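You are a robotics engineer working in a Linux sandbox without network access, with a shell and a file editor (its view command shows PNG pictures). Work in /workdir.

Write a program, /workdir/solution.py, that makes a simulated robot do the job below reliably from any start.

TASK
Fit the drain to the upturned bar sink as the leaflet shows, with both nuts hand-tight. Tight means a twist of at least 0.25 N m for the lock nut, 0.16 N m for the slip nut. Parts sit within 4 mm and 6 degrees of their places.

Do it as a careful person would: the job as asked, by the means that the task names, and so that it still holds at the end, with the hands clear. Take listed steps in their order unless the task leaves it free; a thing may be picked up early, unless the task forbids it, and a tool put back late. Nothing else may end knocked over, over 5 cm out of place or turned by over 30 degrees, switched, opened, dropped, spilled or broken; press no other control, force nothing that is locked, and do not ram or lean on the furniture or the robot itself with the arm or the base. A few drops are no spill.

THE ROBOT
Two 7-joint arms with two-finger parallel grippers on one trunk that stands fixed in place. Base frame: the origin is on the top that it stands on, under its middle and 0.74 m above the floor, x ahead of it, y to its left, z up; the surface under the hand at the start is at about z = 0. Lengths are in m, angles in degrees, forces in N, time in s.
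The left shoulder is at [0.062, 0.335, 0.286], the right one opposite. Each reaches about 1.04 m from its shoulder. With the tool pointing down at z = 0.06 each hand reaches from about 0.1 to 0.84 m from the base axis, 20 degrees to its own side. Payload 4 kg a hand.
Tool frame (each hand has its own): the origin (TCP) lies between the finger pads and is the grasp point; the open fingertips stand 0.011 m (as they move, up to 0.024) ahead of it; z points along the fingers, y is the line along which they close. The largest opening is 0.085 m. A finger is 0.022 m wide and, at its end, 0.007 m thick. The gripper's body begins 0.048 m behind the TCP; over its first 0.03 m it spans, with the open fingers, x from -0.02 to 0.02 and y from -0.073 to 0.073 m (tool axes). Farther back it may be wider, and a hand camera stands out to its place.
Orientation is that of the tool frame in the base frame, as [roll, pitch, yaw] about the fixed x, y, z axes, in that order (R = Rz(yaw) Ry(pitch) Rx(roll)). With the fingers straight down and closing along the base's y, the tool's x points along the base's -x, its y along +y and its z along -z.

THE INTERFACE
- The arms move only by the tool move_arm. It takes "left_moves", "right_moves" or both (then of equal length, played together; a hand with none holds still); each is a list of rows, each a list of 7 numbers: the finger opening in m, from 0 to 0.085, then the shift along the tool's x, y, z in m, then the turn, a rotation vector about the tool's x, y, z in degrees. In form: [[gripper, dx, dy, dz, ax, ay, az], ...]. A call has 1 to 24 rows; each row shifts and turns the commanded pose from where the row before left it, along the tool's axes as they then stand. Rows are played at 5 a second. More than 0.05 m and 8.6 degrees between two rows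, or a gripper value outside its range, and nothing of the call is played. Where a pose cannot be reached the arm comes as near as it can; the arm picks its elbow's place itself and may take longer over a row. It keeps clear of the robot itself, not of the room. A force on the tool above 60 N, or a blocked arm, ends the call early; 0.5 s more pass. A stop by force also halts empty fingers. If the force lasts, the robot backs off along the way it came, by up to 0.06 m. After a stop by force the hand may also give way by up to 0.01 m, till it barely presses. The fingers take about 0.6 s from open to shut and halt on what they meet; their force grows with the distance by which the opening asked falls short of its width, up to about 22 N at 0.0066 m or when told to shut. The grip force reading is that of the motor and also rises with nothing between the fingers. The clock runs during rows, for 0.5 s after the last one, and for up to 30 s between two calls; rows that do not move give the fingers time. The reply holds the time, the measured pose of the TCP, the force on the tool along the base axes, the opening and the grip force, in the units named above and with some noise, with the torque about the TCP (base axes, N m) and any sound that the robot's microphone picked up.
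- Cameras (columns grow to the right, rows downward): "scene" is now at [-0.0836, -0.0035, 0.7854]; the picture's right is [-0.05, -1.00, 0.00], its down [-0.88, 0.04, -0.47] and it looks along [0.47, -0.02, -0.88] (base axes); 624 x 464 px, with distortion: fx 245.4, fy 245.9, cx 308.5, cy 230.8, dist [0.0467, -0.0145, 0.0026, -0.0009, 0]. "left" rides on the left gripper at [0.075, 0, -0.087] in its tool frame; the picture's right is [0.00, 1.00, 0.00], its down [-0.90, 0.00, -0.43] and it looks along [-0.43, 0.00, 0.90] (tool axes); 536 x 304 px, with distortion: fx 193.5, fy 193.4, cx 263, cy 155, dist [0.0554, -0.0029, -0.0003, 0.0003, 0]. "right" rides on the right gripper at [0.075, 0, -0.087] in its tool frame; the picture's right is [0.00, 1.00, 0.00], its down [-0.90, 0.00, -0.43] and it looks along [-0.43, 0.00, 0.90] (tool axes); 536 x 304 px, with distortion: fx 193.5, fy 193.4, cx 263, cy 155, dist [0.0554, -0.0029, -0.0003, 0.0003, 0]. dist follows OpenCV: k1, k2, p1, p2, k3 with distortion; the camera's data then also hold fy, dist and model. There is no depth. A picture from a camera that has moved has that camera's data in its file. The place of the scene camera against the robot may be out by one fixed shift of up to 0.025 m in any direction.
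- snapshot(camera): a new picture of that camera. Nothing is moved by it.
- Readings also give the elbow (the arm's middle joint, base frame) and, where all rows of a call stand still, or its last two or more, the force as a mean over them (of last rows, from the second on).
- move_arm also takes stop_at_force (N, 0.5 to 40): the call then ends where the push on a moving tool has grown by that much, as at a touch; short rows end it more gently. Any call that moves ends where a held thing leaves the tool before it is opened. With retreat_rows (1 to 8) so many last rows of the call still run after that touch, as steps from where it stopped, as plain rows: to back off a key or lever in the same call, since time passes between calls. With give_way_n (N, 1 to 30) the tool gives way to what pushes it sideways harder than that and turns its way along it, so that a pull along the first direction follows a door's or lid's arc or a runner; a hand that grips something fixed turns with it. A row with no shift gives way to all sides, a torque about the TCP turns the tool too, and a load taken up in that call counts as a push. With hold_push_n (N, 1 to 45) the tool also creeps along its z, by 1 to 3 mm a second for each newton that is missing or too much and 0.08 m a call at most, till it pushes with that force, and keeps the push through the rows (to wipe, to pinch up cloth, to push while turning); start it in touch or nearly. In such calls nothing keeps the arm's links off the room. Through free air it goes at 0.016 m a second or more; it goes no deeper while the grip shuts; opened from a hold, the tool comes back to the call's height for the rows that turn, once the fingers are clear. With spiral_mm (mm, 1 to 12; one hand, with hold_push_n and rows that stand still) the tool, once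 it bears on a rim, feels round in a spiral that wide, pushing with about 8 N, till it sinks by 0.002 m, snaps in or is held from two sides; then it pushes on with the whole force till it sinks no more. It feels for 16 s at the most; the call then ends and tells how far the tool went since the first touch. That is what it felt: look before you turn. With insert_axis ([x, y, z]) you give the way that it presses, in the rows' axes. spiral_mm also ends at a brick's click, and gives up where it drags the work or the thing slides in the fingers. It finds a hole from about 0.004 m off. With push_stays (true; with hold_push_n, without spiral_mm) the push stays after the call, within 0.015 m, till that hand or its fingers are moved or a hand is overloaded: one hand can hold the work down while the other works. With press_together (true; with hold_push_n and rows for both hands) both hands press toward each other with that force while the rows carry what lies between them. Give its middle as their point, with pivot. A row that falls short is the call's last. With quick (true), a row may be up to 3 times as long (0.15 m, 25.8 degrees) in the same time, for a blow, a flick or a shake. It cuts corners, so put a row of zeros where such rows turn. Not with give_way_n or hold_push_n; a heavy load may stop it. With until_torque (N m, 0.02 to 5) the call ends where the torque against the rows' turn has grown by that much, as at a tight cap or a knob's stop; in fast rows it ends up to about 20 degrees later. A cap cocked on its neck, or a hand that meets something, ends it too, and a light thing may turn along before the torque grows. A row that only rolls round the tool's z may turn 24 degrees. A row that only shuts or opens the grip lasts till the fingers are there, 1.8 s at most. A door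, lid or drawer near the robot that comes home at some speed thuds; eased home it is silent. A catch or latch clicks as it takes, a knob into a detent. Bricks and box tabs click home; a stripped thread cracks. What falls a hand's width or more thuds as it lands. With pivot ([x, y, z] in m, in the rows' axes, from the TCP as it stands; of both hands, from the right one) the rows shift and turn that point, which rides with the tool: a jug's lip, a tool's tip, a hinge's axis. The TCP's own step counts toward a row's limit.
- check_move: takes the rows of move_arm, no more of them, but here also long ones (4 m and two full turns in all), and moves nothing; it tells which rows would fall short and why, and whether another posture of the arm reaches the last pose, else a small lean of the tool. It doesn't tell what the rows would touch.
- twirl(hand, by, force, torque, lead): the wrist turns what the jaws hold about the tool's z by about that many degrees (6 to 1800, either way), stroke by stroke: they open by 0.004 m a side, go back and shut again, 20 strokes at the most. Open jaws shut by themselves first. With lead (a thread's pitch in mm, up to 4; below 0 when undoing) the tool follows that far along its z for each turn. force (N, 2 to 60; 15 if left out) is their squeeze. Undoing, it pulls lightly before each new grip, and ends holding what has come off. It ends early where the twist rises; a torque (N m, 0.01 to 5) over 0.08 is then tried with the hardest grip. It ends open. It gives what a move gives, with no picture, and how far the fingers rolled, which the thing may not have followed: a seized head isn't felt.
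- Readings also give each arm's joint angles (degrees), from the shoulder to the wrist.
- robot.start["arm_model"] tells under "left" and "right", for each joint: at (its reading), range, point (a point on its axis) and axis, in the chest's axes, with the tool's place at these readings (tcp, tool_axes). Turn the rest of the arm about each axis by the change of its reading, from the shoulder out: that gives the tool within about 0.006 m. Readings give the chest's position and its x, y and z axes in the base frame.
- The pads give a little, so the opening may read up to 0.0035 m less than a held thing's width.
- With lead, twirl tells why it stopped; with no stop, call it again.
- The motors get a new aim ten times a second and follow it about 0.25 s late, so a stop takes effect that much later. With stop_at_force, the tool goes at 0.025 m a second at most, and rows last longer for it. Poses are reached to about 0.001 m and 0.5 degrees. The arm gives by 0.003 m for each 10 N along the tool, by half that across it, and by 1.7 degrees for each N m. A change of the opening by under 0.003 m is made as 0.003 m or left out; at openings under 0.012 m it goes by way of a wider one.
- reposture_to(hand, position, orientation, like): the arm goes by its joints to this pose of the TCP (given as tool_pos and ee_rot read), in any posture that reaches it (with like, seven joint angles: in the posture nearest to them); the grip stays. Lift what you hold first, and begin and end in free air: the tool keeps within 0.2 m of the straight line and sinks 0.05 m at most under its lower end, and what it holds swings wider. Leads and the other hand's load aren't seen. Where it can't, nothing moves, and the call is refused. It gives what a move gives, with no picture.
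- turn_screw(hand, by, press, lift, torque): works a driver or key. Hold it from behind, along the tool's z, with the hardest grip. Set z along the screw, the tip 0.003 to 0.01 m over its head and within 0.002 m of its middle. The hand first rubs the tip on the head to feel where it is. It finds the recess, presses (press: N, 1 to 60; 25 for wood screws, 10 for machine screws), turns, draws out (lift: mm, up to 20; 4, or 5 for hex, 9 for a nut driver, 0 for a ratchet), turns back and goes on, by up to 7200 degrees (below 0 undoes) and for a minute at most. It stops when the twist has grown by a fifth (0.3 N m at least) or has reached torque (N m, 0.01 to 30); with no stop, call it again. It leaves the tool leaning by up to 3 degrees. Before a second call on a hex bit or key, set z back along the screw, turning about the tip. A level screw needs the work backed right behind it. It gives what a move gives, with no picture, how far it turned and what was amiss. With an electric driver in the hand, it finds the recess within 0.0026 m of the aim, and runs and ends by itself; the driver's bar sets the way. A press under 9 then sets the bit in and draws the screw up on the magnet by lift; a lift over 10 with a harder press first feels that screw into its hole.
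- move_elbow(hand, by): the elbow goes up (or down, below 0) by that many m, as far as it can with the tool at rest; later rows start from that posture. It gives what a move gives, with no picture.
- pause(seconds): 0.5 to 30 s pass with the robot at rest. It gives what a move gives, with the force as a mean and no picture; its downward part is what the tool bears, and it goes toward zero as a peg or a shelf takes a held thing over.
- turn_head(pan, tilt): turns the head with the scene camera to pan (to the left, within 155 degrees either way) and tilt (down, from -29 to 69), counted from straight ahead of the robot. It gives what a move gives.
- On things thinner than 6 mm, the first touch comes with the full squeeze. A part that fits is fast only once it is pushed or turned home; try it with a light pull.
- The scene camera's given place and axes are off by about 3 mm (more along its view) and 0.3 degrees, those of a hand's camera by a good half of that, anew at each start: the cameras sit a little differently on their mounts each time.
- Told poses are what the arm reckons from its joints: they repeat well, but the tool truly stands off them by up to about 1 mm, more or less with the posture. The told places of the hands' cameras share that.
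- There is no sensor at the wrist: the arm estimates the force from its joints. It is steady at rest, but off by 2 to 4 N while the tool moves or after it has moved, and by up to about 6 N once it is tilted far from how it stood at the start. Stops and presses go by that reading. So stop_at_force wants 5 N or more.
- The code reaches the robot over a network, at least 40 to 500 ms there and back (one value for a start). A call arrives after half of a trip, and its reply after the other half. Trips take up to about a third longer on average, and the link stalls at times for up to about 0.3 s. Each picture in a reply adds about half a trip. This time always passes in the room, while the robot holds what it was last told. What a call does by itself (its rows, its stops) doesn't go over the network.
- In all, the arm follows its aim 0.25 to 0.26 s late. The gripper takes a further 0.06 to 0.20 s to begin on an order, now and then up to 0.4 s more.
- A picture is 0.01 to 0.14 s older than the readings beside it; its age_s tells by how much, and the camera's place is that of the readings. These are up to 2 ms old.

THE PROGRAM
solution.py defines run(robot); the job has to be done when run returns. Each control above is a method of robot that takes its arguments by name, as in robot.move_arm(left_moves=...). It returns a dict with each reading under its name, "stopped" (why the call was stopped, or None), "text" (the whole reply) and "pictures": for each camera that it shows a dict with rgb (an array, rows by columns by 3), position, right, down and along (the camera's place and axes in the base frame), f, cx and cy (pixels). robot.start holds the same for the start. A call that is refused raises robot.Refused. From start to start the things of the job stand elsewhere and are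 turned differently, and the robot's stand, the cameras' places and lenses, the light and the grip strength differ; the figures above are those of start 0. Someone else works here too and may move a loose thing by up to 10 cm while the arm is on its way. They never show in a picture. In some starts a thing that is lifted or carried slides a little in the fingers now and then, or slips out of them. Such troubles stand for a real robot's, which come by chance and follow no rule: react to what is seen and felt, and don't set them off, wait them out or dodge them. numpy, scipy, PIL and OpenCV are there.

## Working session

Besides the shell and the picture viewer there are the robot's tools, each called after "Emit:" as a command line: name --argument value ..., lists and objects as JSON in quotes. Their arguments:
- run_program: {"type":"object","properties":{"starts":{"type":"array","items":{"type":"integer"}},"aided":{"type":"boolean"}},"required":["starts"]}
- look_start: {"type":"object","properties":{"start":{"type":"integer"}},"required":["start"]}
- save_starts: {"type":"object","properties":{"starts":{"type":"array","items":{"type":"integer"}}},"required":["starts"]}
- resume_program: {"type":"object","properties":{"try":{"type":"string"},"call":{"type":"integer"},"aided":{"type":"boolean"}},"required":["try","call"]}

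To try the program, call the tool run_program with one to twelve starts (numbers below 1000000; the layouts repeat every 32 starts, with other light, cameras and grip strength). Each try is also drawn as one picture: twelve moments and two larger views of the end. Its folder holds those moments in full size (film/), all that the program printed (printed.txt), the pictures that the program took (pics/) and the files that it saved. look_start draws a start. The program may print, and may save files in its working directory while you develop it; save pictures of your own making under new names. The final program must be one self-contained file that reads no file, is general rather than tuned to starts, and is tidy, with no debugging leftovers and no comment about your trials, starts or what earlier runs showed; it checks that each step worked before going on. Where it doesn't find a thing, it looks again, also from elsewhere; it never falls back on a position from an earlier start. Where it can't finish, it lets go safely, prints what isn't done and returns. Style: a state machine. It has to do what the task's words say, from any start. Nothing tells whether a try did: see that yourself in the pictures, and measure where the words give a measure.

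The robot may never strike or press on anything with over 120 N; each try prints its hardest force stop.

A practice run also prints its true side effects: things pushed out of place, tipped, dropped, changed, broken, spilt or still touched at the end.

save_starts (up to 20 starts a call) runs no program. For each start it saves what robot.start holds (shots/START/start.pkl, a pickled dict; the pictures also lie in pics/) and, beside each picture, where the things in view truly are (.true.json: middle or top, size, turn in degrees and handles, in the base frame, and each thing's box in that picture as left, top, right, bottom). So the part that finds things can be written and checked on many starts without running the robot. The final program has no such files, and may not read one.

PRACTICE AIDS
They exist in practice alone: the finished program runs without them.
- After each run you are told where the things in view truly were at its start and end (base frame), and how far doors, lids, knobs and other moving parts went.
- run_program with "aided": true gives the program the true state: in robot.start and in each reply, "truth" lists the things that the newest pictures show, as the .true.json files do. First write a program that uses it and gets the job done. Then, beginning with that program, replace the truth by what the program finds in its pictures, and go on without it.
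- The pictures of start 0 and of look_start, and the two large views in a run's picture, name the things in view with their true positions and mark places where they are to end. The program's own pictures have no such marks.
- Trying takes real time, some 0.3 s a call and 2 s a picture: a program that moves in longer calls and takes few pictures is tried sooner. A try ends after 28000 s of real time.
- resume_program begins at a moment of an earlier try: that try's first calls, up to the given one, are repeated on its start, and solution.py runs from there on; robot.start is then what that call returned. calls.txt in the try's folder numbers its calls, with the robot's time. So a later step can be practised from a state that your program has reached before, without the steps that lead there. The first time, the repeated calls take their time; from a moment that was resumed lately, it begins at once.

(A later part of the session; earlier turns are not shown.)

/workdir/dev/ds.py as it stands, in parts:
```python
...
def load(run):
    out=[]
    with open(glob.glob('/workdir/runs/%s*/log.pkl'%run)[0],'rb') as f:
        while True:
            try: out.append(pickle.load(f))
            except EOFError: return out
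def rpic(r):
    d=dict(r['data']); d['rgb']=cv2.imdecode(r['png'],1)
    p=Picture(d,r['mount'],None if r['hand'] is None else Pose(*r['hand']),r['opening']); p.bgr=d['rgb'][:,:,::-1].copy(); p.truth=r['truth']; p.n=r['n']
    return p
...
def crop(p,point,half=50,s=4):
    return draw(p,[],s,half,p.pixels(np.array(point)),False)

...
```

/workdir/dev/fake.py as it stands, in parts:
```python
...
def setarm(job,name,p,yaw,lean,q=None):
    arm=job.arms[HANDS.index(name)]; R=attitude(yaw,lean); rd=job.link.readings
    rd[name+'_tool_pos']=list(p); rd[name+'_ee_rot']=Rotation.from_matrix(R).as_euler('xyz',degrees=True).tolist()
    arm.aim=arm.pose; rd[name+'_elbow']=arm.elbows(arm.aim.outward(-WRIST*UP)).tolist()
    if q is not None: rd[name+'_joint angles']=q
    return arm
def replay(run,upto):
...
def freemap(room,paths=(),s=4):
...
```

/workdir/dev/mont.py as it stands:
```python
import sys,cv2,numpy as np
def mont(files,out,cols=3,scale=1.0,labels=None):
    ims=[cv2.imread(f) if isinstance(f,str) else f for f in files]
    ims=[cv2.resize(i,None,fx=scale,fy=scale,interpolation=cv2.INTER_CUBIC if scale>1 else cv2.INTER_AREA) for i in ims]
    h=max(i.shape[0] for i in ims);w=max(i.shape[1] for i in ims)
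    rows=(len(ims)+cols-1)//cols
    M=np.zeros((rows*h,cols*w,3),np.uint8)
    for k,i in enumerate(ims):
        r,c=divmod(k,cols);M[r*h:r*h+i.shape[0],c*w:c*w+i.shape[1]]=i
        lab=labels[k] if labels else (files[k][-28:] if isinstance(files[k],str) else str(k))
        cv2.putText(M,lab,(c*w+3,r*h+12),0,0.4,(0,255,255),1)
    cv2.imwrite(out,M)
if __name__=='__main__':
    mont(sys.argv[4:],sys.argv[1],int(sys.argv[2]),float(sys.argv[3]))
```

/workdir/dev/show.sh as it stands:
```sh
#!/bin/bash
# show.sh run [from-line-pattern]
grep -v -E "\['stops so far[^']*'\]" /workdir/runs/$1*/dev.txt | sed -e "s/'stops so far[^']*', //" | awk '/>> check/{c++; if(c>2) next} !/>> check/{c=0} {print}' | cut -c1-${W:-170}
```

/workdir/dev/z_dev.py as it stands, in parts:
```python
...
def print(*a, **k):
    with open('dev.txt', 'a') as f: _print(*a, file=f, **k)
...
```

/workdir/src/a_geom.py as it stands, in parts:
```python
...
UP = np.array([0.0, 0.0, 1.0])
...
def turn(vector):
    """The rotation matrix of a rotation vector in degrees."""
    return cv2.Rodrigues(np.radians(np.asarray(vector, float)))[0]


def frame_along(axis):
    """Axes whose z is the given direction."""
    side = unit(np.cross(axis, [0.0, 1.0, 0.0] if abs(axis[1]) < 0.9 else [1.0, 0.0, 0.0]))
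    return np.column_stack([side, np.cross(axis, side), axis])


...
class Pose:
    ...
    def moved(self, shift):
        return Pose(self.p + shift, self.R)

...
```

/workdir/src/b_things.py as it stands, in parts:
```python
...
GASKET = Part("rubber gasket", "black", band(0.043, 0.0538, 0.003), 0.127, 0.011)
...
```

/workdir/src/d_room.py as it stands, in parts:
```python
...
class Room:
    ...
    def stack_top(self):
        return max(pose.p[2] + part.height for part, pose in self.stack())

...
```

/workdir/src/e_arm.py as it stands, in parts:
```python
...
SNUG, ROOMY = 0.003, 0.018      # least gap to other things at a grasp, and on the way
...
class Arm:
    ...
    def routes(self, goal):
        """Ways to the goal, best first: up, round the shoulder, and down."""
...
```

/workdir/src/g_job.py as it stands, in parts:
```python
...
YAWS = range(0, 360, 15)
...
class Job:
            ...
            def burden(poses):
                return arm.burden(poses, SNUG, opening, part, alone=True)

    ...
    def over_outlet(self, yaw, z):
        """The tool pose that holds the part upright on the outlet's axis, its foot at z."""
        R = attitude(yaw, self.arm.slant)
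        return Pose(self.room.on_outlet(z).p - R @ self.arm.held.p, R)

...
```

Emit:
run_program --starts '[0,1,2,7]' --aided true

```text
start 0: the program ran to its end; ended at 159 s after 85 calls; force stops 0; side effects: none; picture: runs/043_start0/film.png
truly, at the start (base frame, m): rubber gasket middle [0.282, 0.372, 0.02], turned -98.0 degrees; friction ring middle [0.262, 0.237, 0.019], turned -98.0 degrees; lock shell middle [0.301, -0.322, 0.021], turned -14.0 degrees; tailpiece washer middle [0.188, -0.421, 0.006], turned -9.0 degrees; flanged tailpiece middle [0.102, -0.212, 0.038], turned -66.0 degrees; lock nut middle [0.64, -0.148, 0.005], turned 97.0 degrees; slip nut middle [0.559, -0.33, 0.008], turned 98.0 degrees; bar sink middle [0.36, -0.03, 0.097], turned -90.0 degrees; drain leaflet middle [0.484, 0.365, 0.133], turned -87.0 degrees
truly, at the end (base frame, m): rubber gasket middle [0.284, 0.374, 0.02], turned -95.0 degrees; friction ring middle [0.267, 0.238, 0.019], turned -100.0 degrees; tailpiece washer middle [0.188, -0.421, 0.006], turned -9.0 degrees; flanged tailpiece middle [0.102, -0.212, 0.038], turned -66.0 degrees; slip nut middle [0.559, -0.33, 0.008], turned 98.0 degrees; seal rest middle [0.279, 0.305, 0.009], turned -100.0 degrees; drain leaflet middle [0.484, 0.365, 0.133], turned -87.0 degrees; bar sink middle [0.36, -0.03, 0.097], turned -90.0 degrees
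Setback: the right hand has no way to where it is needed.
Setback: the right hand has no way to where it is needed.
Setback: the right hand has no way to where it is needed.
Setback: the right hand has no way to where it is needed.
Setback: the right hand has no way to where it is needed.
Setback: the right hand has no way to where it is needed.
Setback: the right hand has no way to where it is needed.
Not done: the rubber gasket is not fitted.
Not done: the friction ring is not fitted.
Not done: the lock shell is not fitted.
Not done: the lock nut is not fitted.
Not done: the tailpiece washer is not fitted.
Not done: the tailpiece is not fitted.
Not done: the slip nut is not fitted.

start 1: the program ran to its end; ended at 1032 s after 570 calls; force stops 0; side effects: none; picture: runs/043_start1/film.png
truly, at the start (base frame, m): rubber gasket middle [0.301, 0.352, 0.02], turned -66.0 degrees; friction ring middle [0.356, 0.228, 0.019], turned -66.0 degrees; lock shell middle [0.411, -0.294, 0.021], turned -179.0 degrees; flanged tailpiece middle [0.147, -0.325, 0.038], turned 84.0 degrees; lock nut middle [0.535, -0.333, 0.005], turned -54.0 degrees; slip nut middle [0.226, -0.254, 0.008], turned 29.0 degrees; bar sink middle [0.36, -0.03, 0.097], turned -90.0 degrees; sink clip carton middle [0.68, -0.51, 0.04], turned -97.0 degrees
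truly, at the end (base frame, m): rubber gasket middle [0.36, -0.032, 0.129], turned -69.0 degrees; friction ring middle [0.361, -0.032, 0.131], turned -67.0 degrees; lock shell middle [0.386, -0.085, 0.179], turned -169.0 degrees; tailpiece washer middle [0.202, -0.464, 0.006], turned -105.0 degrees; flanged tailpiece middle [0.147, -0.325, 0.038], turned 84.0 degrees; lock nut middle [0.535, -0.333, 0.005], turned -54.0 degrees; slip nut middle [0.226, -0.254, 0.008], turned 29.0 degrees; seal rest middle [0.331, 0.291, 0.009], turned -67.0 degrees
Setback: the sink does not show under the hand.
Setback: the sink does not show under the hand.
Setback: the sink does not show under the hand.
Setback: the sink does not show under the hand.
Setback: the sink does not show under the hand.
Setback: the sink does not show under the hand.
Setback: the sink does not show under the hand.
Setback: the sink does not show under the hand.
Setback: the sink does not show under the hand.
Not done: the lock shell is not fitted.
Not done: the lock nut is not fitted.
Not done: the tailpiece washer is not fitted.
Not done: the tailpiece is not fitted.
Not done: the slip nut is not fitted.

start 2: the program ran to its end; ended at 1122 s after 632 calls; force stops 0; side effects: none; picture: runs/043_start2/film.png
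truly, at the start (base frame, m): rubber gasket middle [0.258, 0.357, 0.02], turned -86.0 degrees; friction ring middle [0.268, 0.221, 0.019], turned -86.0 degrees; lock shell middle [0.049, -0.149, 0.021], turned 179.0 degrees; tailpiece washer middle [0.466, -0.374, 0.006], turned -70.0 degrees; flanged tailpiece middle [0.278, -0.488, 0.038], turned 59.0 degrees; lock nut middle [0.446, -0.503, 0.005], turned 171.0 degrees; slip nut middle [0.281, -0.26, 0.008], turned 101.0 degrees; bar sink middle [0.36, -0.03, 0.097], turned -90.0 degrees; sink clip carton middle [0.68, -0.51, 0.04], turned -97.0 degrees
truly, at the end (base frame, m): rubber gasket middle [0.356, -0.036, 0.129], turned -118.0 degrees; friction ring middle [0.358, -0.035, 0.131], turned -103.0 degrees; lock shell middle [0.357, -0.036, 0.153], turned -174.0 degrees; flanged tailpiece middle [0.357, -0.036, 0.233], turned 64.0 degrees; lock nut middle [0.357, -0.036, 0.178], turned 147.0 degrees; slip nut middle [0.357, -0.036, 0.193], turned 97.0 degrees; drain leaflet middle [0.583, 0.368, 0.133], turned -86.0 degrees; seal rest middle [0.259, 0.295, 0.009], turned -86.0 degrees
Setback: the rubber gasket slipped out of the jaws.
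Setback: the friction ring slipped out of the jaws.
Setback: the jaws did not close on the friction ring.
Setback: the lock shell slipped out of the jaws.
Setback: the lock nut slipped out of the jaws.
Setback: the tailpiece washer slipped out of the jaws.
Setback: the tailpiece slipped out of the jaws.
Setback: the slip nut slipped out of the jaws.
The drain is fitted and both nuts are tight.

start 7: the program ran to its end; ended at 1364 s after 807 calls; force stops 0; side effects: none; picture: runs/043_start7/film.png
truly, at the start (base frame, m): rubber gasket middle [0.611, -0.431, 0.02], turned 137.0 degrees; friction ring middle [0.511, -0.339, 0.019], turned 137.0 degrees; lock shell middle [0.302, 0.1, 0.021], turned 107.0 degrees; tailpiece washer middle [-0.087, 0.061, 0.006], turned -74.0 degrees; flanged tailpiece middle [0.078, -0.126, 0.038], turned 55.0 degrees; lock nut middle [0.003, 0.108, 0.005], turned -31.0 degrees; slip nut middle [0.131, -0.016, 0.008], turned 176.0 degrees; bar sink middle [0.29, -0.233, 0.097], turned 135.0 degrees
truly, at the end (base frame, m): rubber gasket middle [0.29, -0.232, 0.129], turned 127.0 degrees; friction ring middle [0.291, -0.233, 0.131], turned 118.0 degrees; lock shell middle [0.451, 0.0, 0.021], turned 159.0 degrees; tailpiece washer middle [-0.087, 0.061, 0.006], turned -74.0 degrees; flanged tailpiece middle [0.078, -0.126, 0.038], turned 55.0 degrees; lock nut middle [0.003, 0.108, 0.005], turned -31.0 degrees; slip nut middle [0.131, -0.016, 0.008], turned 176.0 degrees; drain leaflet middle [0.476, -0.631, 0.133], turned 127.0 degrees
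Setback: the left arm was stopped: stopped in row 6 (left hand): the arm was blocked (hand
Setback: the left arm was stopped: the arm fell short.
Setback: the left arm was stopped: stopped in row 1 (left hand): the arm was blocked (hand
Setback: the right arm was stopped: stopped in row 6 (left hand): the arm was blocked (han
Setback: the left arm was stopped: the arm fell short.
Setback: the right arm was stopped: stopped in row 5 (left hand): the arm was blocked (han
Setback: the left arm was stopped: the arm fell short.
Setback: the right arm was stopped: stopped in row 6 (left hand): the arm was blocked (han
Setback: the left arm was stopped: the arm fell short.
Not done: the lock shell is not fitted.
Not done: the lock nut is not fitted.
Not done: the tailpiece washer is not fitted.
Not done: the tailpiece is not fitted.
Not done: the slip nut is not fitted.
```

```bash
cd /workdir; W=170 dev/show.sh 043_start0 | head -70
```

```text
== survey [rubber gasket] call 0 t=0
    1 locate_sink True [359.2, -34.5] yaw 89.9 err [-0.8, -4.5]
    7 right travel [ 0.277 -0.455  0.38 ] yaw -30 lean 0 q [-20, -9, 8, 101, 1, 88, -2]
    12 left travel [0.301 0.395 0.38 ] yaw 15 lean 0 q [-2, -9, 11, 102, 2, 88, -2]
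    13 best_match rubber gasket e1 0.98 at [277.8, 374.9, 18.0] tilt 0 err [-4.2, 2.9, -0.5] (true tilt 0)
    13 best_match rubber gasket e1 0.98 at [277.9, 374.8, 18.0] tilt 0 err [-4.1, 2.8, -0.5] (true tilt 0)
== find [rubber gasket] call 13 t=23
    17 left travel [ 0.369 -0.007  0.256] yaw -111 lean 25 q [21, 20, -13, 99, -24, 58, 89]
    18 locate_sink True [364.4, -31.7] yaw 89.9 err [4.4, -1.7]
    21 left travel [ 0.355 -0.004  0.256] yaw -71 lean 25 q [34, 9, -7, 113, -19, 38, 43]
    22 locate_sink True [363.9, -30.0] yaw 90.5 err [3.9, -0.0]
    26 left travel [ 0.335 -0.035  0.256] yaw 9 lean 25 q [74, 19, 6, 99, 26, 59, -90]
    27 locate_sink True [362.5, -28.4] yaw 89.7 err [2.5, 1.6]
    27 calibrate 3 views [2.3, 0.6, 3.7] [-0.03  0.05  0.01] sink [361.4, -30.8]
    34 left travel [0.257 0.452 0.238] yaw 105 lean 0 q [-27, -6, 4, 126, 1, 60, -74]
    35 best_match rubber gasket e3 0.97 at [282.7, 372.1, 18.0] tilt 0 err [0.7, 0.1, -0.5] (true tilt 0)
== fetch [rubber gasket] call 35 t=60
== pick [rubber gasket] call 35 t=60
    40 left travel [0.016 0.494 0.38 ] yaw 105 lean 0 q [-76, -22, 16, 109, 6, 92, -14]
    44 right travel [ 0.385 -0.047  0.257] yaw -35 lean 0 q [27, 21, -19, 92, 7, 69, -83]
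    45 locate_sink True [360.6, -31.3] yaw 89.9 err [0.6, -1.3]
    49 right travel [ 0.334 -0.043  0.256] yaw 25 lean 25 q [43, 2, -14, 120, 22, 38, -47]
    50 locate_sink True [361.4, -31.7] yaw 90.0 err [1.4, -1.7]
    54 right travel [ 0.345 -0.008  0.257] yaw 125 lean 0 q [42, 20, -9, 93, 3, 68, 74]
    55 locate_sink True [362.0, -31.1] yaw 89.7 err [2.0, -1.1]
    55 calibrate 3 views [-1.2, 0.1, -1.9] [0.04 0.12 0.03] sink [361.3, -31.0]
    59 right travel [0.232 0.361 0.116] yaw 80 lean 16 q [75, 53, 0, 60, -1, 51, 5]
    60 again 0.98 at [282.9, 370.7, 18.0] tilt 0 err [0.9, -1.3, -0.5] (true tilt 0)
    62 right feel_toward False left [-0.0, -0.3, 0.9] F [-2.0, 0.3, 1.4]
    63 right feel_toward False left [0.1, 0.2, 0.1] F [-2.0, 0.6, 2.0]
    64 again 0.96 at [283.4, 370.4, 18.0] tilt 0 err [1.4, -1.6, -0.5] (true tilt 0)
    65 right grasp opening 0.0119 force 21.5 held [-6.0, 48.5, 18.1] slant 16
== place [rubber gasket] call 67 t=113
    71 left travel [0.277 0.455 0.38 ] yaw 30 lean 0 q [-44, -9, -11, 101, -2, 88, 3]
Setback: the right hand has no way to where it is needed.
== recover [rubber gasket] call 71 t=118
== set_aside [rubber gasket] call 73 t=121
    77 left travel [0.47 0.33 0.38] yaw 0 lean 0 q [-6, 14, -8, 78, 2, 89, -2]
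Setback: the right hand has no way to where it is needed.
== recover [rubber gasket] call 77 t=126
== set_aside [rubber gasket] call 77 t=126
Setback: the right hand has no way to where it is needed.
== recover [rubber gasket] call 77 t=126
== set_aside [rubber gasket] call 77 t=126
Setback: the right hand has no way to where it is needed.
== recover [rubber gasket] call 77 t=126
== set_aside [rubber gasket] call 77 t=126
Setback: the right hand has no way to where it is needed.
== recover [rubber gasket] call 77 t=126
== set_aside [rubber gasket] call 77 t=126
Setback: the right hand has no way to where it is needed.
== recover [rubber gasket] call 77 t=126
== set_aside [rubber gasket] call 77 t=126
Setback: the right hand has no way to where it is needed.
== recover [rubber gasket] call 77 t=126
== set_aside [rubber gasket] call 77 t=126
Setback: the right hand has no way to where it is needed.
== recover [rubber gasket] call 77 t=126
== set_aside [rubber gasket] call 77 t=126
Setback: the right hand has no way to where it is needed.
== recover [rubber gasket] call 77 t=126
== set_aside [rubber gasket] call 77 t=126
Setback: the right hand has no way to where it is needed.
== recover [rubber gasket] call 77 t=126
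== set_aside [rubber gasket] call 77 t=126
Setback: the right hand has no way to where it is needed.
== recover [rubber gasket] call 77 t=126
== set_aside [rubber gasket] call 77 t=126
Setback: the right hand has no way to where it is needed.
== recover [rubber gasket] call 77 t=126
```

```bash
cd /workdir; W=160 dev/show.sh 043_start1 | grep -n "" | sed -n '/== find \[lock shell\]/,$p' | head -90
```

```text
103:== find [lock shell] call 176 t=320
104:    179 right travel [ 0.406 -0.251  0.175] yaw 90 lean 0 q [11, 16, -2, 115, 1, 49, 76]
105:    180 best_match lock shell e3 0.88 at [410.1, -294.6, 0.0] tilt 0 err [-0.9, -0.6, 0.0] (true tilt 0)
106:== fetch [lock shell] call 180 t=326
107:== pick [lock shell] call 180 t=326
108:    183 right travel [ 0.417 -0.283  0.128] yaw 60 lean -8 q [20, 25, 10, 113, 3, 48, 48]
109:    184 again 0.91 at [410.6, -294.6, 0.0] tilt 0 err [-0.4, -0.6, 0.0] (true tilt 0)
110:    187 right feel_toward False left [-0.4, 0.3, -0.2] F [0.9, 0.8, 0.2]
111:    189 again 0.90 at [410.7, -294.7, 0.0] tilt 0 err [-0.3, -0.7, 0.0] (true tilt 0)
112:    190 right grasp opening 0.0571 force 36.5 held [4.9, 0.0, 54.2] slant -8
113:== place [lock shell] call 192 t=344
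114:   ## DROP lock shell from [ 0.376 -0.059  0.329]
115:Setback: the lock shell slipped out of the jaws.
116:== recover [lock shell] call 195 t=350
117:== check [lock shell] call 197 t=353
118:    200 right travel [0.381 0.005 0.237] yaw 60 lean -12 q [49, 33, 3, 76, 1, 83, 13]
119:    201 locate_sink True [359.7, -31.8] yaw 90.0 err [-0.3, -0.8]
120:    201 fit_seated lock shell None true [0.386, -0.085, 0.179] [0.116, 0.242] tilt 44 yaw -169.0
121:    201 best_match lock shell e3 0.42 at [372.7, -77.1, 161.1] tilt 40 err [-13.0, -5.6, -1.8] (true tilt 44)
122:The lock shell is not in its place.
123:== find [lock shell] call 201 t=356
124:    204 right travel [ 0.4   -0.018  0.368] yaw 60 lean 0 q [44, 20, 2, 70, 0, 90, 18]
125:    205 locate_sink True [359.4, -31.4] yaw 90.1 err [-0.6, -0.4]
126:    205 best_match lock shell e3 0.56 at [378.7, -75.0, 161.1] tilt 40 err [-0.9, -1.9, -1.8] (true tilt 44)
127:    210 right travel [ 0.237 -0.507  0.38 ] yaw -45 lean 0 q [-28, -10, 14, 101, 2, 88, -3]
128:    211 best_match lock shell e1 0.27 at [48.4, -345.2, -0.0] tilt 0 err [-337.6, -260.2, -158.0] (true tilt 44)
129:    213 best_match lock shell e2 0.23 at [577.8, 154.3, 42.0] tilt 180 err [191.8, 239.3, -158.0] (true tilt 44)
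130:    215 best_match lock shell e2 0.30 at [51.3, -345.1, -0.0] tilt 0 err [-334.7, -260.1, -158.0] (true tilt 44)
131:    217 best_match lock shell e2 0.28 at [49.7, 339.9, -0.0] tilt 0 err [-336.3, 424.9, -158.0] (true tilt 44)
132:    221 right travel [ 0.395 -0.067  0.302] yaw -45 lean 0 q [24, 18, -19, 87, 6, 76, -89]
133:    222 locate_sink True [360.1, -31.6] yaw 90.1 err [0.1, -0.6]
134:    222 best_match lock shell e3 0.59 at [379.9, -73.1, 161.1] tilt 40 err [-0.1, -0.2, -1.8] (true tilt 44)
135:    225 right travel [ 0.485 -0.26   0.175] yaw -45 lean 0 q [-1, 26, -14, 101, 7, 54, -61]
136:    226 best_match lock shell e3 0.22 at [303.6, -218.0, 52.1] tilt 40 err [-89.0, -121.3, -110.8] (true tilt 44)
137:    229 right travel [ 0.31  -0.26   0.175] yaw -45 lean 0 q [0, 6, -16, 129, 2, 45, -63]
138:    230 best_match lock shell e3 0.00 ([0.386, -0.085, 0.179], 44)
139:    235 right travel [0.422 0.132 0.179] yaw -15 lean 25 q [63, 40, -3, 78, 31, 61, -95]
140:    236 best_match lock shell e3 0.30 at [420.0, 47.7, 161.1] tilt 40 err [34.1, 146.2, -1.8] (true tilt 44)
141:    240 left travel [0.415 0.535 0.38 ] yaw 30 lean 0 q [-36, 13, -8, 78, 2, 89, -2]
142:    243 right travel [0.247 0.125 0.179] yaw 0 lean 25 q [78, 30, -6, 98, 35, 55, -105]
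143:    244 best_match lock shell e3 0.34 at [349.3, 56.3, 161.1] tilt 40 err [-42.9, 129.3, -1.8] (true tilt 44)
144:    249 right travel [ 0.638 -0.063  0.181] yaw -45 lean 10 q [29, 49, 0, 56, 10, 73, -77]
145:    250 best_match lock shell e3 0.36 at [530.1, 92.4, 33.8] tilt 40 err [137.6, 189.2, -129.1] (true tilt 44)
146:    254 right travel [ 0.148 -0.063  0.175] yaw -15 lean 0 q [56, 8, -18, 126, 4, 46, -91]
147:    255 best_match lock shell e3 0.38 at [-20.7, -92.2, 52.1] tilt 40 err [-420.2, -7.2, -110.8] (true tilt 44)
148:    259 right travel [ 0.643 -0.23   0.181] yaw -15 lean 10 q [11, 38, -2, 77, 7, 56, -31]
149:    260 best_match lock shell e3 0.21 at [527.5, -134.9, 52.1] tilt 40 err [128.0, -49.6, -110.8] (true tilt 44)
150:    264 right travel [ 0.277 -0.455  0.38 ] yaw -30 lean 0 q [-20, -9, 8, 101, 1, 88, -2]
151:    269 left travel [0.602 0.112 0.379] yaw 30 lean 25 q [31, 29, -4, 60, 25, 81, -66]
152:    270 best_match lock shell e3 0.35 at [475.3, 53.9, 127.0] tilt 0 err [89.3, 138.9, -31.0] (true tilt 44)
153:    273 right travel [ 0.415 -0.535  0.38 ] yaw -30 lean 0 q [-22, 13, 11, 78, -3, 89, 3]
154:    276 left travel [ 0.15  -0.225  0.175] yaw 0 lean 0 q [71, 42, -18, 72, 13, 68, -90]
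155:    277 best_match lock shell e3 0.47 at [-38.0, -149.4, 34.1] tilt 40 err [-437.5, -64.4, -128.8] (true tilt 44)
156:    282 left travel [0.15  0.125 0.175] yaw 0 lean 0 q [62, 0, -4, 135, 0, 45, -66]
157:    283 best_match lock shell e3 0.47 at [-18.0, 190.1, 52.1] tilt 40 err [-417.5, 275.0, -110.8] (true tilt 44)
158:    288 left travel [0.301 0.395 0.38 ] yaw 15 lean 0 q [4, -10, 15, 102, 3, 88, -4]
159:    291 right travel [ 0.493 -0.425  0.175] yaw -30 lean 0 q [-10, 26, 4, 99, -2, 56, -16]
160:    292 best_match lock shell e3 0.19 at [265.5, -312.6, 40.4] tilt 25 err [-129.4, -227.5, -119.6] (true tilt 44)
161:    295 right travel [ 0.318 -0.425  0.175] yaw -30 lean 0 q [-15, 7, 6, 127, -1, 46, -8]
162:    296 best_match lock shell e3 0.31 at [346.7, -215.5, 52.1] tilt 40 err [-39.3, -117.0, -110.8] (true tilt 44)
163:    300 left travel [0.145 0.477 0.38 ] yaw 60 lean 0 q [-48, -21, 7, 109, 2, 92, -5]
164:    305 right travel [0.422 0.293 0.179] yaw 15 lean 25 q [65, 52, -8, 53, 30, 62, -65]
165:    306 best_match lock shell e3 0.26 at [331.7, 314.7, 22.4] tilt 25 err [-45.4, 399.5, -137.6] (true tilt 44)
166:    310 left travel [0.415 0.535 0.38 ] yaw 30 lean 0 q [-33, 13, -4, 78, 1, 89, -1]
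167:    313 right travel [0.25  0.286 0.179] yaw 30 lean 25 q [76, 42, -10, 76, 35, 52, -73]
168:    314 best_match lock shell e3 0.00 ([0.386, -0.085, 0.179], 44)
169:    320 right travel [ 0.638 -0.352  0.175] yaw 75 lean 0 q [-7, 43, -10, 68, 8, 70, 72]
170:    321 best_match lock shell e3 0.35 at [686.1, -482.7, 34.1] tilt 40 err [299.5, -411.2, -128.8] (true tilt 44)
171:    325 right travel [ 0.14  -0.469  0.238] yaw -60 lean 0 q [-41, -18, 14, 134, 5, 63, -8]
172:    326 best_match lock shell e3 0.35 at [56.9, -335.0, 32.1] tilt 49 err [-329.0, -265.8, -133.1] (true tilt 44)
173:    329 right travel [ 0.237 -0.507  0.38 ] yaw -45 lean 0 q [-33, -9, 10, 102, 2, 88, -2]
174:    335 left travel [0.568 0.357 0.238] yaw 135 lean 0 q [-7, 30, -6, 78, 3, 71, -134]
175:    336 best_match lock shell e3 0.30 at [791.9, 283.3, 33.9] tilt 40 err [418.2, 362.7, -129.0] (true tilt 44)
176:    341 left travel [0.157 0.243 0.238] yaw -45 lean 0 q [34, -22, -4, 136, -2, 66, 8]
177:    342 best_match lock shell e3 0.23 at [-101.7, 304.3, 40.4] tilt 25 err [-483.0, 396.8, -119.6] (true tilt 44)
178:    348 left travel [0.301 0.395 0.38 ] yaw 15 lean 0 q [1, -9, 13, 101, 2, 88, -3]
179:    351 right travel [ 0.485 -0.61   0.175] yaw -45 lean 0 q [-28, 34, 8, 86, -5, 61, -7]
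180:    352 best_match lock shell e3 0.18 at [649.6, -518.4, 40.4] tilt 25 err [263.9, -424.6, -119.6] (true tilt 44)
181:    355 right travel [ 0.31  -0.61   0.175] yaw -45 lean 0 q [-40, 18, 10, 111, -4, 50, 8]
182:    356 best_match lock shell e3 0.25 at [137.3, -450.6, 52.1] tilt 40 err [-262.2, -365.8, -110.8] (true tilt 44)
183:    359 right travel [ 0.237 -0.507  0.38 ] yaw -45 lean 0 q [-35, -9, 8, 101, 1, 88, -2]
184:    362 left travel [0.498 0.488 0.175] yaw 15 lean 0 q [-7, 29, 20, 95, -11, 58, 15]
185:    363 best_match lock shell e3 0.30 at [361.9, 415.7, 52.1] tilt 40 err [-31.5, 489.4, -110.8] (true tilt 44)
186:    367 left travel [0.323 0.488 0.175] yaw 15 lean 0 q [-26, 11, 6, 123, -2, 47, 18]
187:    368 best_match lock shell e3 0.26 at [114.1, 409.4, 52.1] tilt 40 err [-278.2, 482.5, -110.8] (true tilt 44)
188:    371 left travel [0.277 0.455 0.38 ] yaw 30 lean 0 q [-24, -9, 5, 101, 1, 88, -1]
189:    375 right travel [ 0.59  -0.61   0.175] yaw -135 lean 0 q [-21, 46, 16, 63, -12, 73, -100]
190:    376 best_match lock shell e3 0.37 at [789.7, -444.3, 34.1] tilt 40 err [417.2, -359.8, -128.8] (true tilt 44)
191:    384 right travel [ 0.065 -0.61   0.175] yaw -135 lean 0 q [-74, 7, 16, 127, -3, 46, -42]
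192:    385 best_match lock shell e3 0.00 ([0.386, -0.085, 0.179], 44)
```

```bash
cd /workdir; W=170 dev/show.sh 043_start7 | sed -n '/== find \[lock shell\]/,$p' | head -90
```

```text
== find [lock shell] call 158 t=293
    162 right travel [0.284 0.16  0.175] yaw 105 lean 0 q [60, 38, -10, 78, 6, 64, 34]
    163 best_match lock shell e3 0.91 at [302.4, 98.7, 0.0] tilt 0 err [0.4, -1.3, 0.0] (true tilt 0)
== fetch [lock shell] call 163 t=301
== pick [lock shell] call 163 t=301
    166 right travel [0.302 0.099 0.128] yaw 105 lean -0 q [54, 36, -10, 92, 7, 53, 38]
    167 again 0.93 at [303.0, 98.5, 0.0] tilt 0 err [1.0, -1.5, 0.0] (true tilt 0)
    169 right feel_toward False left [-0.0, 0.0, 1.0] F [-1.1, 1.9, 3.2]
    171 again 0.93 at [302.9, 98.6, -0.0] tilt 0 err [0.9, -1.4, -0.0] (true tilt 0)
    172 right grasp opening 0.0581 force 23.2 held [-0.1, 0.0, 52.0] slant 0
== place [lock shell] call 174 t=317
   ## DROP lock shell from [ 0.333 -0.121  0.269]
Setback: the lock shell slipped out of the jaws.
== recover [lock shell] call 177 t=323
== find [lock shell] call 178 t=324
    181 right travel [ 0.32  -0.073  0.368] yaw 105 lean 0 q [34, 8, -12, 87, 2, 86, 59]
    182 locate_sink True [289.4, -234.1] yaw 134.9 err [-0.6, -1.1]
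    182 best_match lock shell e3 0.62 at [444.2, -2.6, 52.1] tilt 40 err [-20.3, -3.5, 47.2] (true tilt 180)
== fetch [lock shell] call 182 t=327
== pick [lock shell] call 182 t=327
    186 right travel [ 0.362 -0.008  0.15 ] yaw 70 lean 19 q [96, 28, 33, 128, 66, 23, -54]
    187 again 0.16 at [444.6, -2.0, 52.1] tilt 40 err [-19.8, -2.6, 47.2] (true tilt 180)
    187 best_match lock shell W e3 0.41 at [452.2, -2.5, 42.0] tilt 180 err [1.2, -2.5, 0.0] (true tilt 180)
== find [lock shell] call 187 t=338
    192 right travel [0.449 0.016 0.181] yaw 75 lean 10 q [32, 30, -10, 92, -1, 50, 36]
    193 best_match lock shell e3 0.78 at [451.5, 0.7, 36.4] tilt 23 err [2.4, 8.9, 34.7] (true tilt 180)
== fetch [lock shell] call 193 t=352
== pick [lock shell] call 193 t=352
    196 right travel [0.458 0.029 0.162] yaw 75 lean -7 q [42, 42, -4, 72, 7, 72, 27]
    197 again 0.26 at [451.2, -0.5, 36.4] tilt 23 err [2.5, 7.5, 34.7] (true tilt 180)
    197 best_match lock shell W e3 0.46 at [450.5, -2.5, 42.0] tilt 180 err [-0.5, -2.5, 0.0] (true tilt 180)
== find [lock shell] call 197 t=362
    200 right travel [0.456 0.019 0.181] yaw 75 lean 10 q [31, 31, -10, 90, -1, 51, 36]
    201 best_match lock shell e3 0.07 at [605.7, 114.4, 40.4] tilt 25 err [163.6, 114.6, 38.4] (true tilt 180)
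    208 right travel [ 0.265 -0.685  0.38 ] yaw -60 lean 0 q [-48, 13, 16, 78, -4, 89, 4]
    209 best_match lock shell e1 0.24 at [50.0, -331.6, -0.0] tilt 0 err [-401.0, -331.6, -0.0] (true tilt 180)
    211 best_match lock shell e2 0.00 ([0.451, 0.0, 0.021], 180)
    213 best_match lock shell e2 0.31 at [55.8, -332.1, -0.0] tilt 0 err [-395.2, -332.1, -0.0] (true tilt 180)
    215 best_match lock shell e2 0.32 at [669.1, -460.5, 42.0] tilt 180 err [218.1, -460.5, 0.0] (true tilt 180)
    219 right travel [ 0.314 -0.277  0.302] yaw -60 lean 0 q [-5, -5, -15, 112, -1, 73, -69]
    220 locate_sink True [290.1, -234.4] yaw 134.8 err [0.1, -1.4]
    220 best_match lock shell e3 0.44 at [188.5, -209.5, 161.1] tilt 40 err [-270.6, -198.7, 156.2] (true tilt 180)
    224 right travel [ 0.485 -0.085  0.175] yaw -45 lean 0 q [26, 32, -6, 89, 4, 59, -78]
    225 best_match lock shell e3 0.29 at [386.7, -186.0, 138.0] tilt 12 err [-66.1, -190.0, 137.6] (true tilt 180)
    228 right travel [0.422 0.125 0.179] yaw 0 lean 25 q [60, 36, -4, 87, 33, 51, -83]
    229 best_match lock shell e3 0.00 ([0.451, 0.0, 0.021], 180)
    234 right travel [ 0.597 -0.05   0.179] yaw 0 lean 25 q [36, 33, 2, 91, 21, 37, -49]
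    235 best_match lock shell e3 0.18 at [797.8, -70.1, 52.1] tilt 40 err [334.8, -76.2, 47.2] (true tilt 180)
    238 right travel [ 0.323 -0.037  0.175] yaw 15 lean 0 q [37, 21, -15, 108, 7, 52, -40]
    239 best_match lock shell e3 0.29 at [95.3, -82.5, 52.1] tilt 40 err [-362.7, -94.0, 47.2] (true tilt 180)
    242 right travel [0.323 0.138 0.175] yaw 15 lean 0 q [53, 38, -13, 79, 9, 64, -53]
    243 best_match lock shell e3 0.26 at [200.1, 23.3, 29.0] tilt 12 err [-254.7, 21.0, 28.6] (true tilt 180)
    246 right travel [ 0.498 -0.212  0.175] yaw 15 lean 0 q [6, 28, -14, 96, 8, 56, -7]
    247 best_match lock shell e3 0.38 at [408.6, -221.6, 138.0] tilt 12 err [-46.8, -221.4, 137.6] (true tilt 180)
    250 right travel [ 0.673 -0.212  0.175] yaw 15 lean 0 q [6, 50, -11, 55, 9, 76, 0]
    251 best_match lock shell e3 0.30 at [585.8, -320.4, 40.4] tilt 25 err [127.1, -324.7, 38.4] (true tilt 180)
    254 left travel [-0.173  0.097  0.38 ] yaw -135 lean 0 q [123, 3, -12, 91, 1, 87, 0]
     >> check 021 m and 2.0 degrees; no clear posture reaches the last pose from here; it does with the tool turned by [12.0, 7.0, 6.0] degrees about the base axes)
     >> check 017 m and 1.0 degrees; no clear posture reaches the last pose from here; it does with the tool turned by [12.0, 7.0, 6.0] degrees about the base axes)
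    264 right travel [0.255 0.28  0.179] yaw 45 lean 25 q [76, 38, -5, 82, 26, 42, -51]
    265 best_match lock shell e3 0.00 ([0.451, 0.0, 0.021], 180)
     >> check 5, 16, 17, 18, 19, 20 (row 2: the arm would meet the robot's body; short by 0.032 m and 6.0 degrees; another posture of the arm reaches the last pose)
    269 left travel [-0.117  0.153  0.38 ] yaw -135 lean 0 q [120, -9, -12, 101, -2, 88, 3]
    273 right travel [ 0.113 -0.037  0.181] yaw 45 lean 10 q [74, 5, -13, 130, 12, 39, -51]
    274 best_match lock shell e3 0.26 at [-38.5, 39.7, 10.6] tilt 12 err [-493.8, 39.8, 10.1] (true tilt 180)
    280 left travel [0.415 0.125 0.38 ] yaw -30 lean 0 q [43, 13, 17, 78, -4, 89, 4]
    283 right travel [0.113 0.138 0.181] yaw 45 lean 10 q [79, 25, -13, 101, 16, 49, -55]
    284 best_match lock shell e3 0.17 at [-62.7, 65.6, 10.6] tilt 12 err [-509.9, 67.7, 10.1] (true tilt 180)
    291 right travel [ 0.463 -0.352  0.175] yaw 75 lean 0 q [2, 22, 6, 106, -3, 52, 81]
    292 best_match lock shell e3 0.32 at [411.1, -569.1, 52.1] tilt 40 err [-33.6, -581.0, 47.2] (true tilt 180)
    296 right travel [ 0.78  -0.245  0.179] yaw 45 lean 25 q [0, 51, 3, 56, -24, 58, 57]
    297 best_match lock shell e3 0.06 at [987.3, -193.6, 18.0] tilt 0 err [536.3, -193.6, 18.0] (true tilt 180)
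    304 right travel [ 0.265 -0.685  0.38 ] yaw -60 lean 0 q [-49, 13, 15, 79, -3, 89, 4]
    307 left travel [ 0.308 -0.212  0.256] yaw -128 lean 25 q [45, 37, -15, 71, -16, 66, 77]
    308 locate_sink True [290.6, -233.7] yaw 135.0 err [0.6, -0.7]
    311 left travel [ 0.28  -0.207  0.256] yaw -68 lean 25 q [76, 23, 11, 93, -8, 40, 7]
    312 locate_sink True [289.9, -234.5] yaw 135.0 err [-0.1, -1.5]
    316 left travel [ 0.261 -0.231  0.256] yaw -8 lean 25 q [93, 37, 20, 71, 13, 66, -74]
    317 locate_sink True [290.3, -235.2] yaw 135.0 err [0.3, -2.2]
    317 calibrate 3 views [-0.8, -0.7, -0.5] [-0.06  0.    0.  ] sink [290.9, -234.6]
    322 left travel [ 0.114 -0.2    0.179] yaw -120 lean 25 q [62, 28, -17, 102, -18, 34, 58]
    323 best_match lock shell e3 0.34 at [152.1, -237.4, 149.4] tilt 25 err [-306.8, -233.3, 147.4] (true tilt 180)
    329 left travel [-0.005  0.089  0.38 ] yaw -105 lean 0 q [84, -9, -16, 101, -3, 88, 5]
    335 right travel [ 0.65  -0.443  0.175] yaw -60 lean 0 q [-16, 46, -11, 62, 9, 73, -54]
    336 best_match lock shell e3 0.32 at [510.4, -268.1, 33.9] tilt 40 err [47.8, -261.2, 29.0] (true tilt 180)
   ## NEAR 339 right find {'drain leaflet': (np.float64(0.012), [0.262, -0.448, 0.175])}
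   ## NEAR 340 right find {'drain leaflet': (np.float64(0.012), [0.262, -0.448, 0.175])}
    341 right travel [ 0.262 -0.448  0.175] yaw -105 lean 0 q [-33, 2, -3, 133, 0, 45, -75]
    342 best_match lock shell e3 0.47 at [275.0, -356.7, 138.0] tilt 12 err [-175.9, -352.4, 137.6] (true tilt 180)
   ## NEAR 343 right find {'drain leaflet': (np.float64(0.016), [0.262, -0.448, 0.208])}
```

```bash
cd /workdir; for d in runs/03[4-9]_* runs/040_* runs/02[0-9]_* runs/03[0-3]_*; do f=$d/dev.txt; [ -f $f ] || continue; grep -q DROP $f && continue; n=$(grep -c "slipped out" $f); echo "--- $(basename $d) slips $n"; grep -A7 "slipped out" $f | grep -E "slipped|best_match|fit_seated" | cut -c1-130 | awk '/slipped/{print;c=0;next} c<1{print;c++}' | head -8; done 2>/dev/null | head -150
```

```text
--- 034_start10 slips 0
--- 034_start3 slips 1
Setback: the slip nut slipped out of the jaws.
    307 best_match slip nut e3 0.98 at [439.7, -619.7, -0.0] tilt 0 err [-0.3, 0.3, -0.5] (true tilt 0)
--- 034_start6 slips 0
--- 034_start9 slips 0
--- 035_start10 slips 0
--- 035_start12 slips 1
Setback: the slip nut slipped out of the jaws.
    307 best_match slip nut e3 0.97 at [387.1, -453.2, 0.0] tilt 0 err [1.1, 0.8, -0.5] (true tilt 0)
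--- 035_start14 slips 0
--- 035_start16 slips 1
Setback: the slip nut slipped out of the jaws.
    345 best_match slip nut e3 0.97 at [367.1, -291.0, 0.0] tilt 0 err [2.1, -0.0, -0.5] (true tilt 0)
--- 035_start17 slips 0
--- 035_start18 slips 0
--- 035_start19 slips 1
Setback: the lock shell slipped out of the jaws.
    147 best_match lock shell e3 0.99 at [359.4, -322.1, 0.0] tilt 0 err [0.4, -2.1, 0.0] (true tilt 0)
--- 035_start20 slips 0
--- 036_start12 slips 0
--- 039_start21 slips 0
--- 039_start22 slips 1
Setback: the lock shell slipped out of the jaws.
    146 best_match lock shell e3 0.81 at [302.8, -261.7, -0.0] tilt 0 err [-0.2, 0.3, -0.0] (true tilt 0)
--- 039_start23 slips 2
Setback: the lock nut slipped out of the jaws.
    186 fit_seated lock nut None true [0.311, -0.101, 0.132] [0.127, 0.136] tilt 0 yaw 46.0
Setback: the tailpiece slipped out of the jaws.
    302 best_match tailpiece e3 0.95 at [364.9, -365.2, 0.0] tilt 0 err [-1.1, -1.2, 0.0] (true tilt 0)
--- 039_start24 slips 0
--- 039_start25 slips 0
--- 039_start26 slips 1
Setback: the slip nut slipped out of the jaws.
--- 040_start22 slips 2
Setback: the slip nut slipped out of the jaws.
    331 best_match slip nut e3 0.97 at [155.4, -147.1, 0.0] tilt 0 err [-0.6, 0.9, -0.5] (true tilt 0)
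Setback: the slip nut slipped out of the jaws.
    349 best_match slip nut e3 0.96 at [162.8, -138.2, 0.0] tilt 0 err [-1.2, -0.2, -0.5] (true tilt 0)
--- 040_start26 slips 2
Setback: the lock nut slipped out of the jaws.
    170 best_match lock nut e3 0.84 at [554.6, -254.8, -0.0] tilt 0 err [0.6, 2.2, -0.5] (true tilt 0)
Setback: the lock nut slipped out of the jaws.
    189 fit_seated lock nut None true [0.452, -0.088, 0.132] [0.127, 0.136] tilt 180 yaw -51.0
--- 040_start27 slips 1
Setback: the rubber gasket slipped out of the jaws.
    72 best_match rubber gasket e3 0.99 at [320.1, 327.9, 18.0] tilt 0 err [0.1, 0.9, -0.5] (true tilt 0)
--- 040_start28 slips 0
--- 040_start29 slips 1
Setback: the tailpiece washer slipped out of the jaws.
    245 best_match tailpiece washer e3 0.96 at [414.4, -386.3, 0.0] tilt 0 err [-0.6, 0.7, -0.2] (true tilt 180)
--- 040_start30 slips 0
--- 040_start31 slips 2
Setback: the lock shell slipped out of the jaws.
    143 best_match lock shell e3 0.86 at [141.3, 47.5, 0.0] tilt 0 err [-0.7, -0.5, 0.0] (true tilt 0)
Setback: the lock nut slipped out of the jaws.
    194 best_match lock nut e3 0.79 at [354.3, -146.2, -0.0] tilt 0 err [0.3, 0.8, -0.5] (true tilt 0)
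--- 033_start11 slips 0
```

```bash
cd /workdir/dev; export OMP_NUM_THREADS=1 OPENBLAS_NUM_THREADS=1; cat > t.py <<'E'
from ds import *
ims=[];lab=[]
for run,ns in (('043_start1',(201,205,222,236)),('043_start7',(182,187,193,197))):
    L={r['n']:r for r in load(run)}
    for n in ns:
        r=L[n];p=rpic(r);t=r['truth'].get('lock shell')
        ims.append(crop(p,t['centre'],80,3));lab.append(str(n))
mont(ims,'m.png',4,1,lab)
E
python3 t.py
```

```text
(no output)
```

View /workdir/dev/m.png

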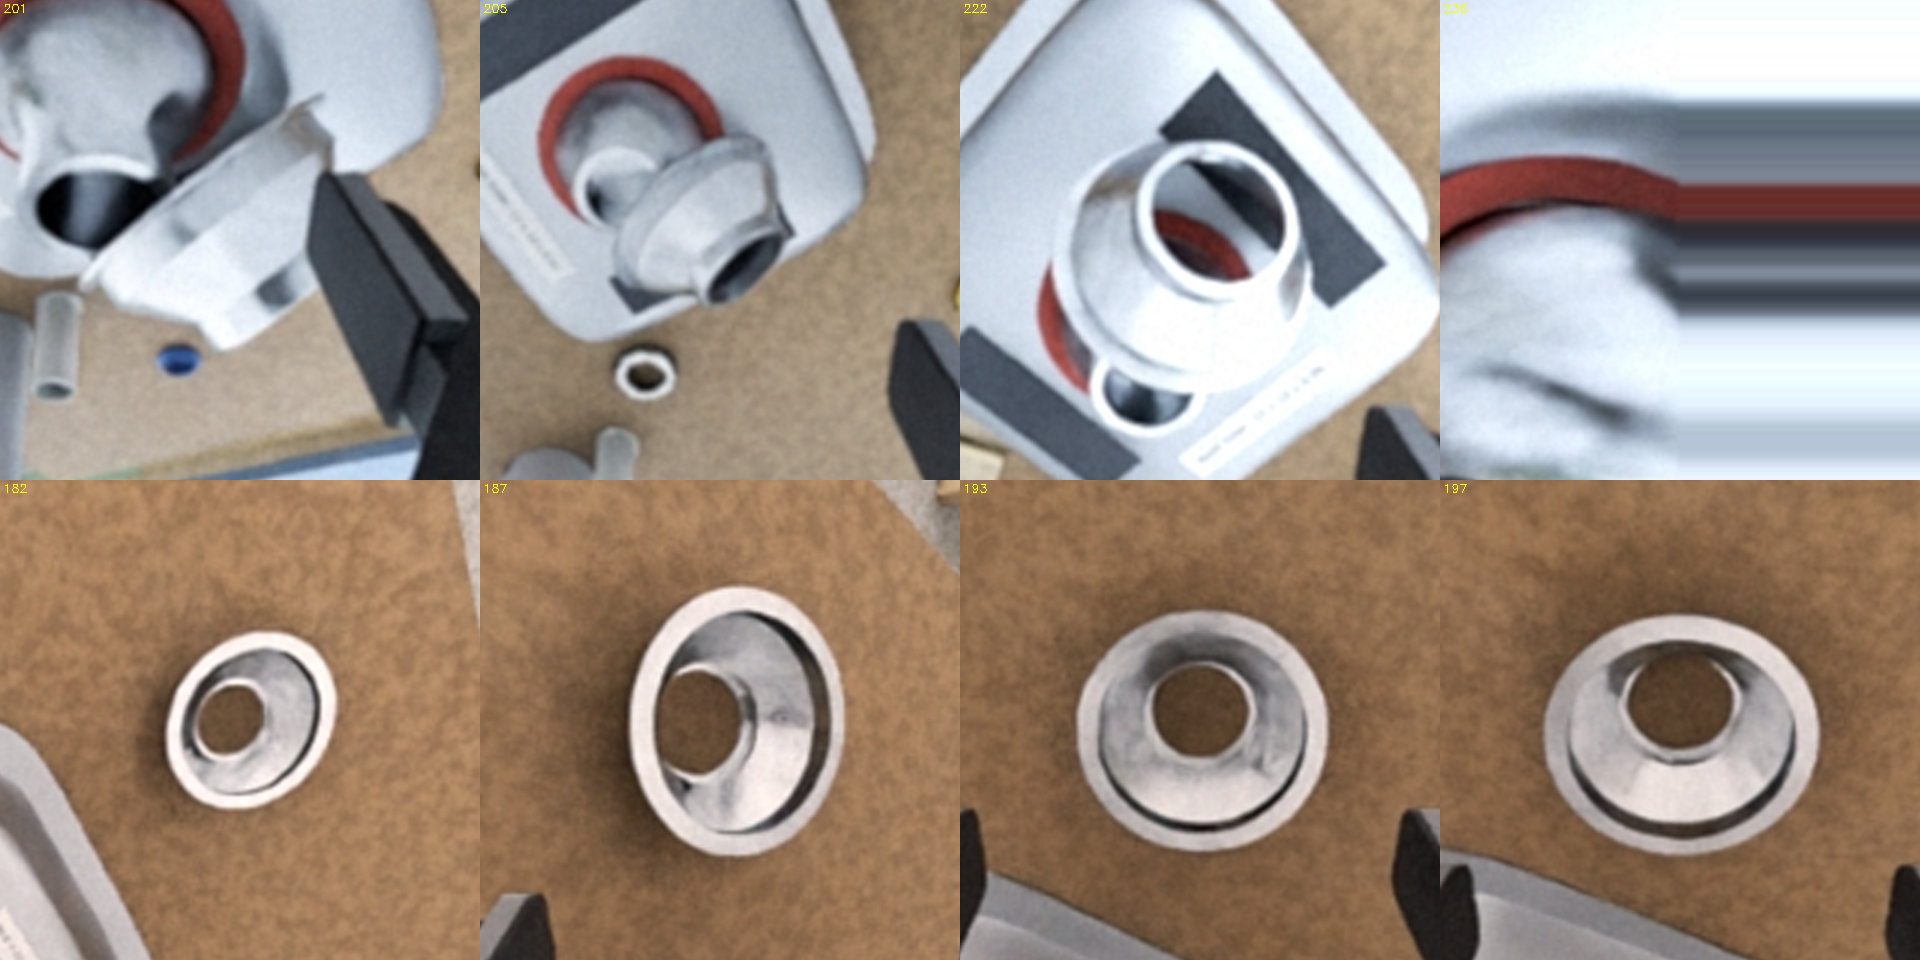

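```bash
cd /workdir/dev; export OMP_NUM_THREADS=1 OPENBLAS_NUM_THREADS=1; cat > t.py <<'E'
from fake import *
job,T=replay('043_start0',67)
room=job.room; del room.loose[GASKET]
r=[x for x in load('043_start0') if x['n']==64][0]
h=Pose(*r['hand'])
arm=setarm(job,'right',h.p+0.04*UP,h.yaw,h.lean,[75,53,0,60,-1,51,5]); job.arm=arm
setarm(job,'left',[0.277,0.455,0.38],30,0)
arm.load=GASKET; arm.held=Pose(np.array([-6,48.5,18.1])/1000,frame_along(np.array([np.sin(np.radians(16)),0,-np.cos(np.radians(16))]))); job.link.readings['right_opening']=0.012
print(arm.aim.p, arm.slant)
for ylft in ([0.277,0.455,0.38],[0.016,0.494,0.38]):
  setarm(job,'left',ylft,30 if ylft[0]>.1 else 105,0)
  hover=room.stack_top()+0.025
  poses=[job.over_outlet(y,hover) for y in YAWS]; c=arm.burden(poses,SNUG,alone=True)
  for k in np.argsort(c)[:3]: print(ylft,YAWS[k],round(c[k],1),len(arm.routes(poses[k])))
  up=[arm.aim.moved(z*UP) for z in (0,0.03,0.06,0.1,0.15,0.2)]
  print(arm.burden(up,-0.001,passing=True), arm.burden(up,-0.001,alone=True,passing=True))
t=T['drain leaflet']; hh=np.array(t['size'])/2
box=np.array([(sx*hh[0],sy*hh[1],0) for sx,sy in((1,1),(1,-1),(-1,-1),(-1,1),(1,1))])@turn(t['yaw']*UP).T+t['centre']
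box=np.vstack([np.linspace(a,b,20) for a,b in zip(box,box[1:])])
ims=freemap(room,[(box,(0,0,255)),([arm.aim.p],(0,200,0))])
mont(ims,'m.png',3,1,['']*5)
E
python3 t.py
```

```text
[0.2353 0.38   0.0772] 16.0
[0.277, 0.455, 0.38] 75 0.5 0
[0.277, 0.455, 0.38] 0 0.5 0
[0.277, 0.455, 0.38] 30 0.5 0
[0.6244428  0.65227276 0.24901115        inf        inf        inf] [0.6244428  0.65227276 0.10791439 0.33772432 0.94778655 2.0901136 ]
[0.016, 0.494, 0.38] 75 0.5 2
[0.016, 0.494, 0.38] 0 0.5 3
[0.016, 0.494, 0.38] 30 0.5 3
[0.6244428  0.65227276 0.10791439 0.33772432 0.94778655 2.23263306] [0.6244428  0.65227276 0.10791439 0.33772432 0.94778655 2.0901136 ]
```

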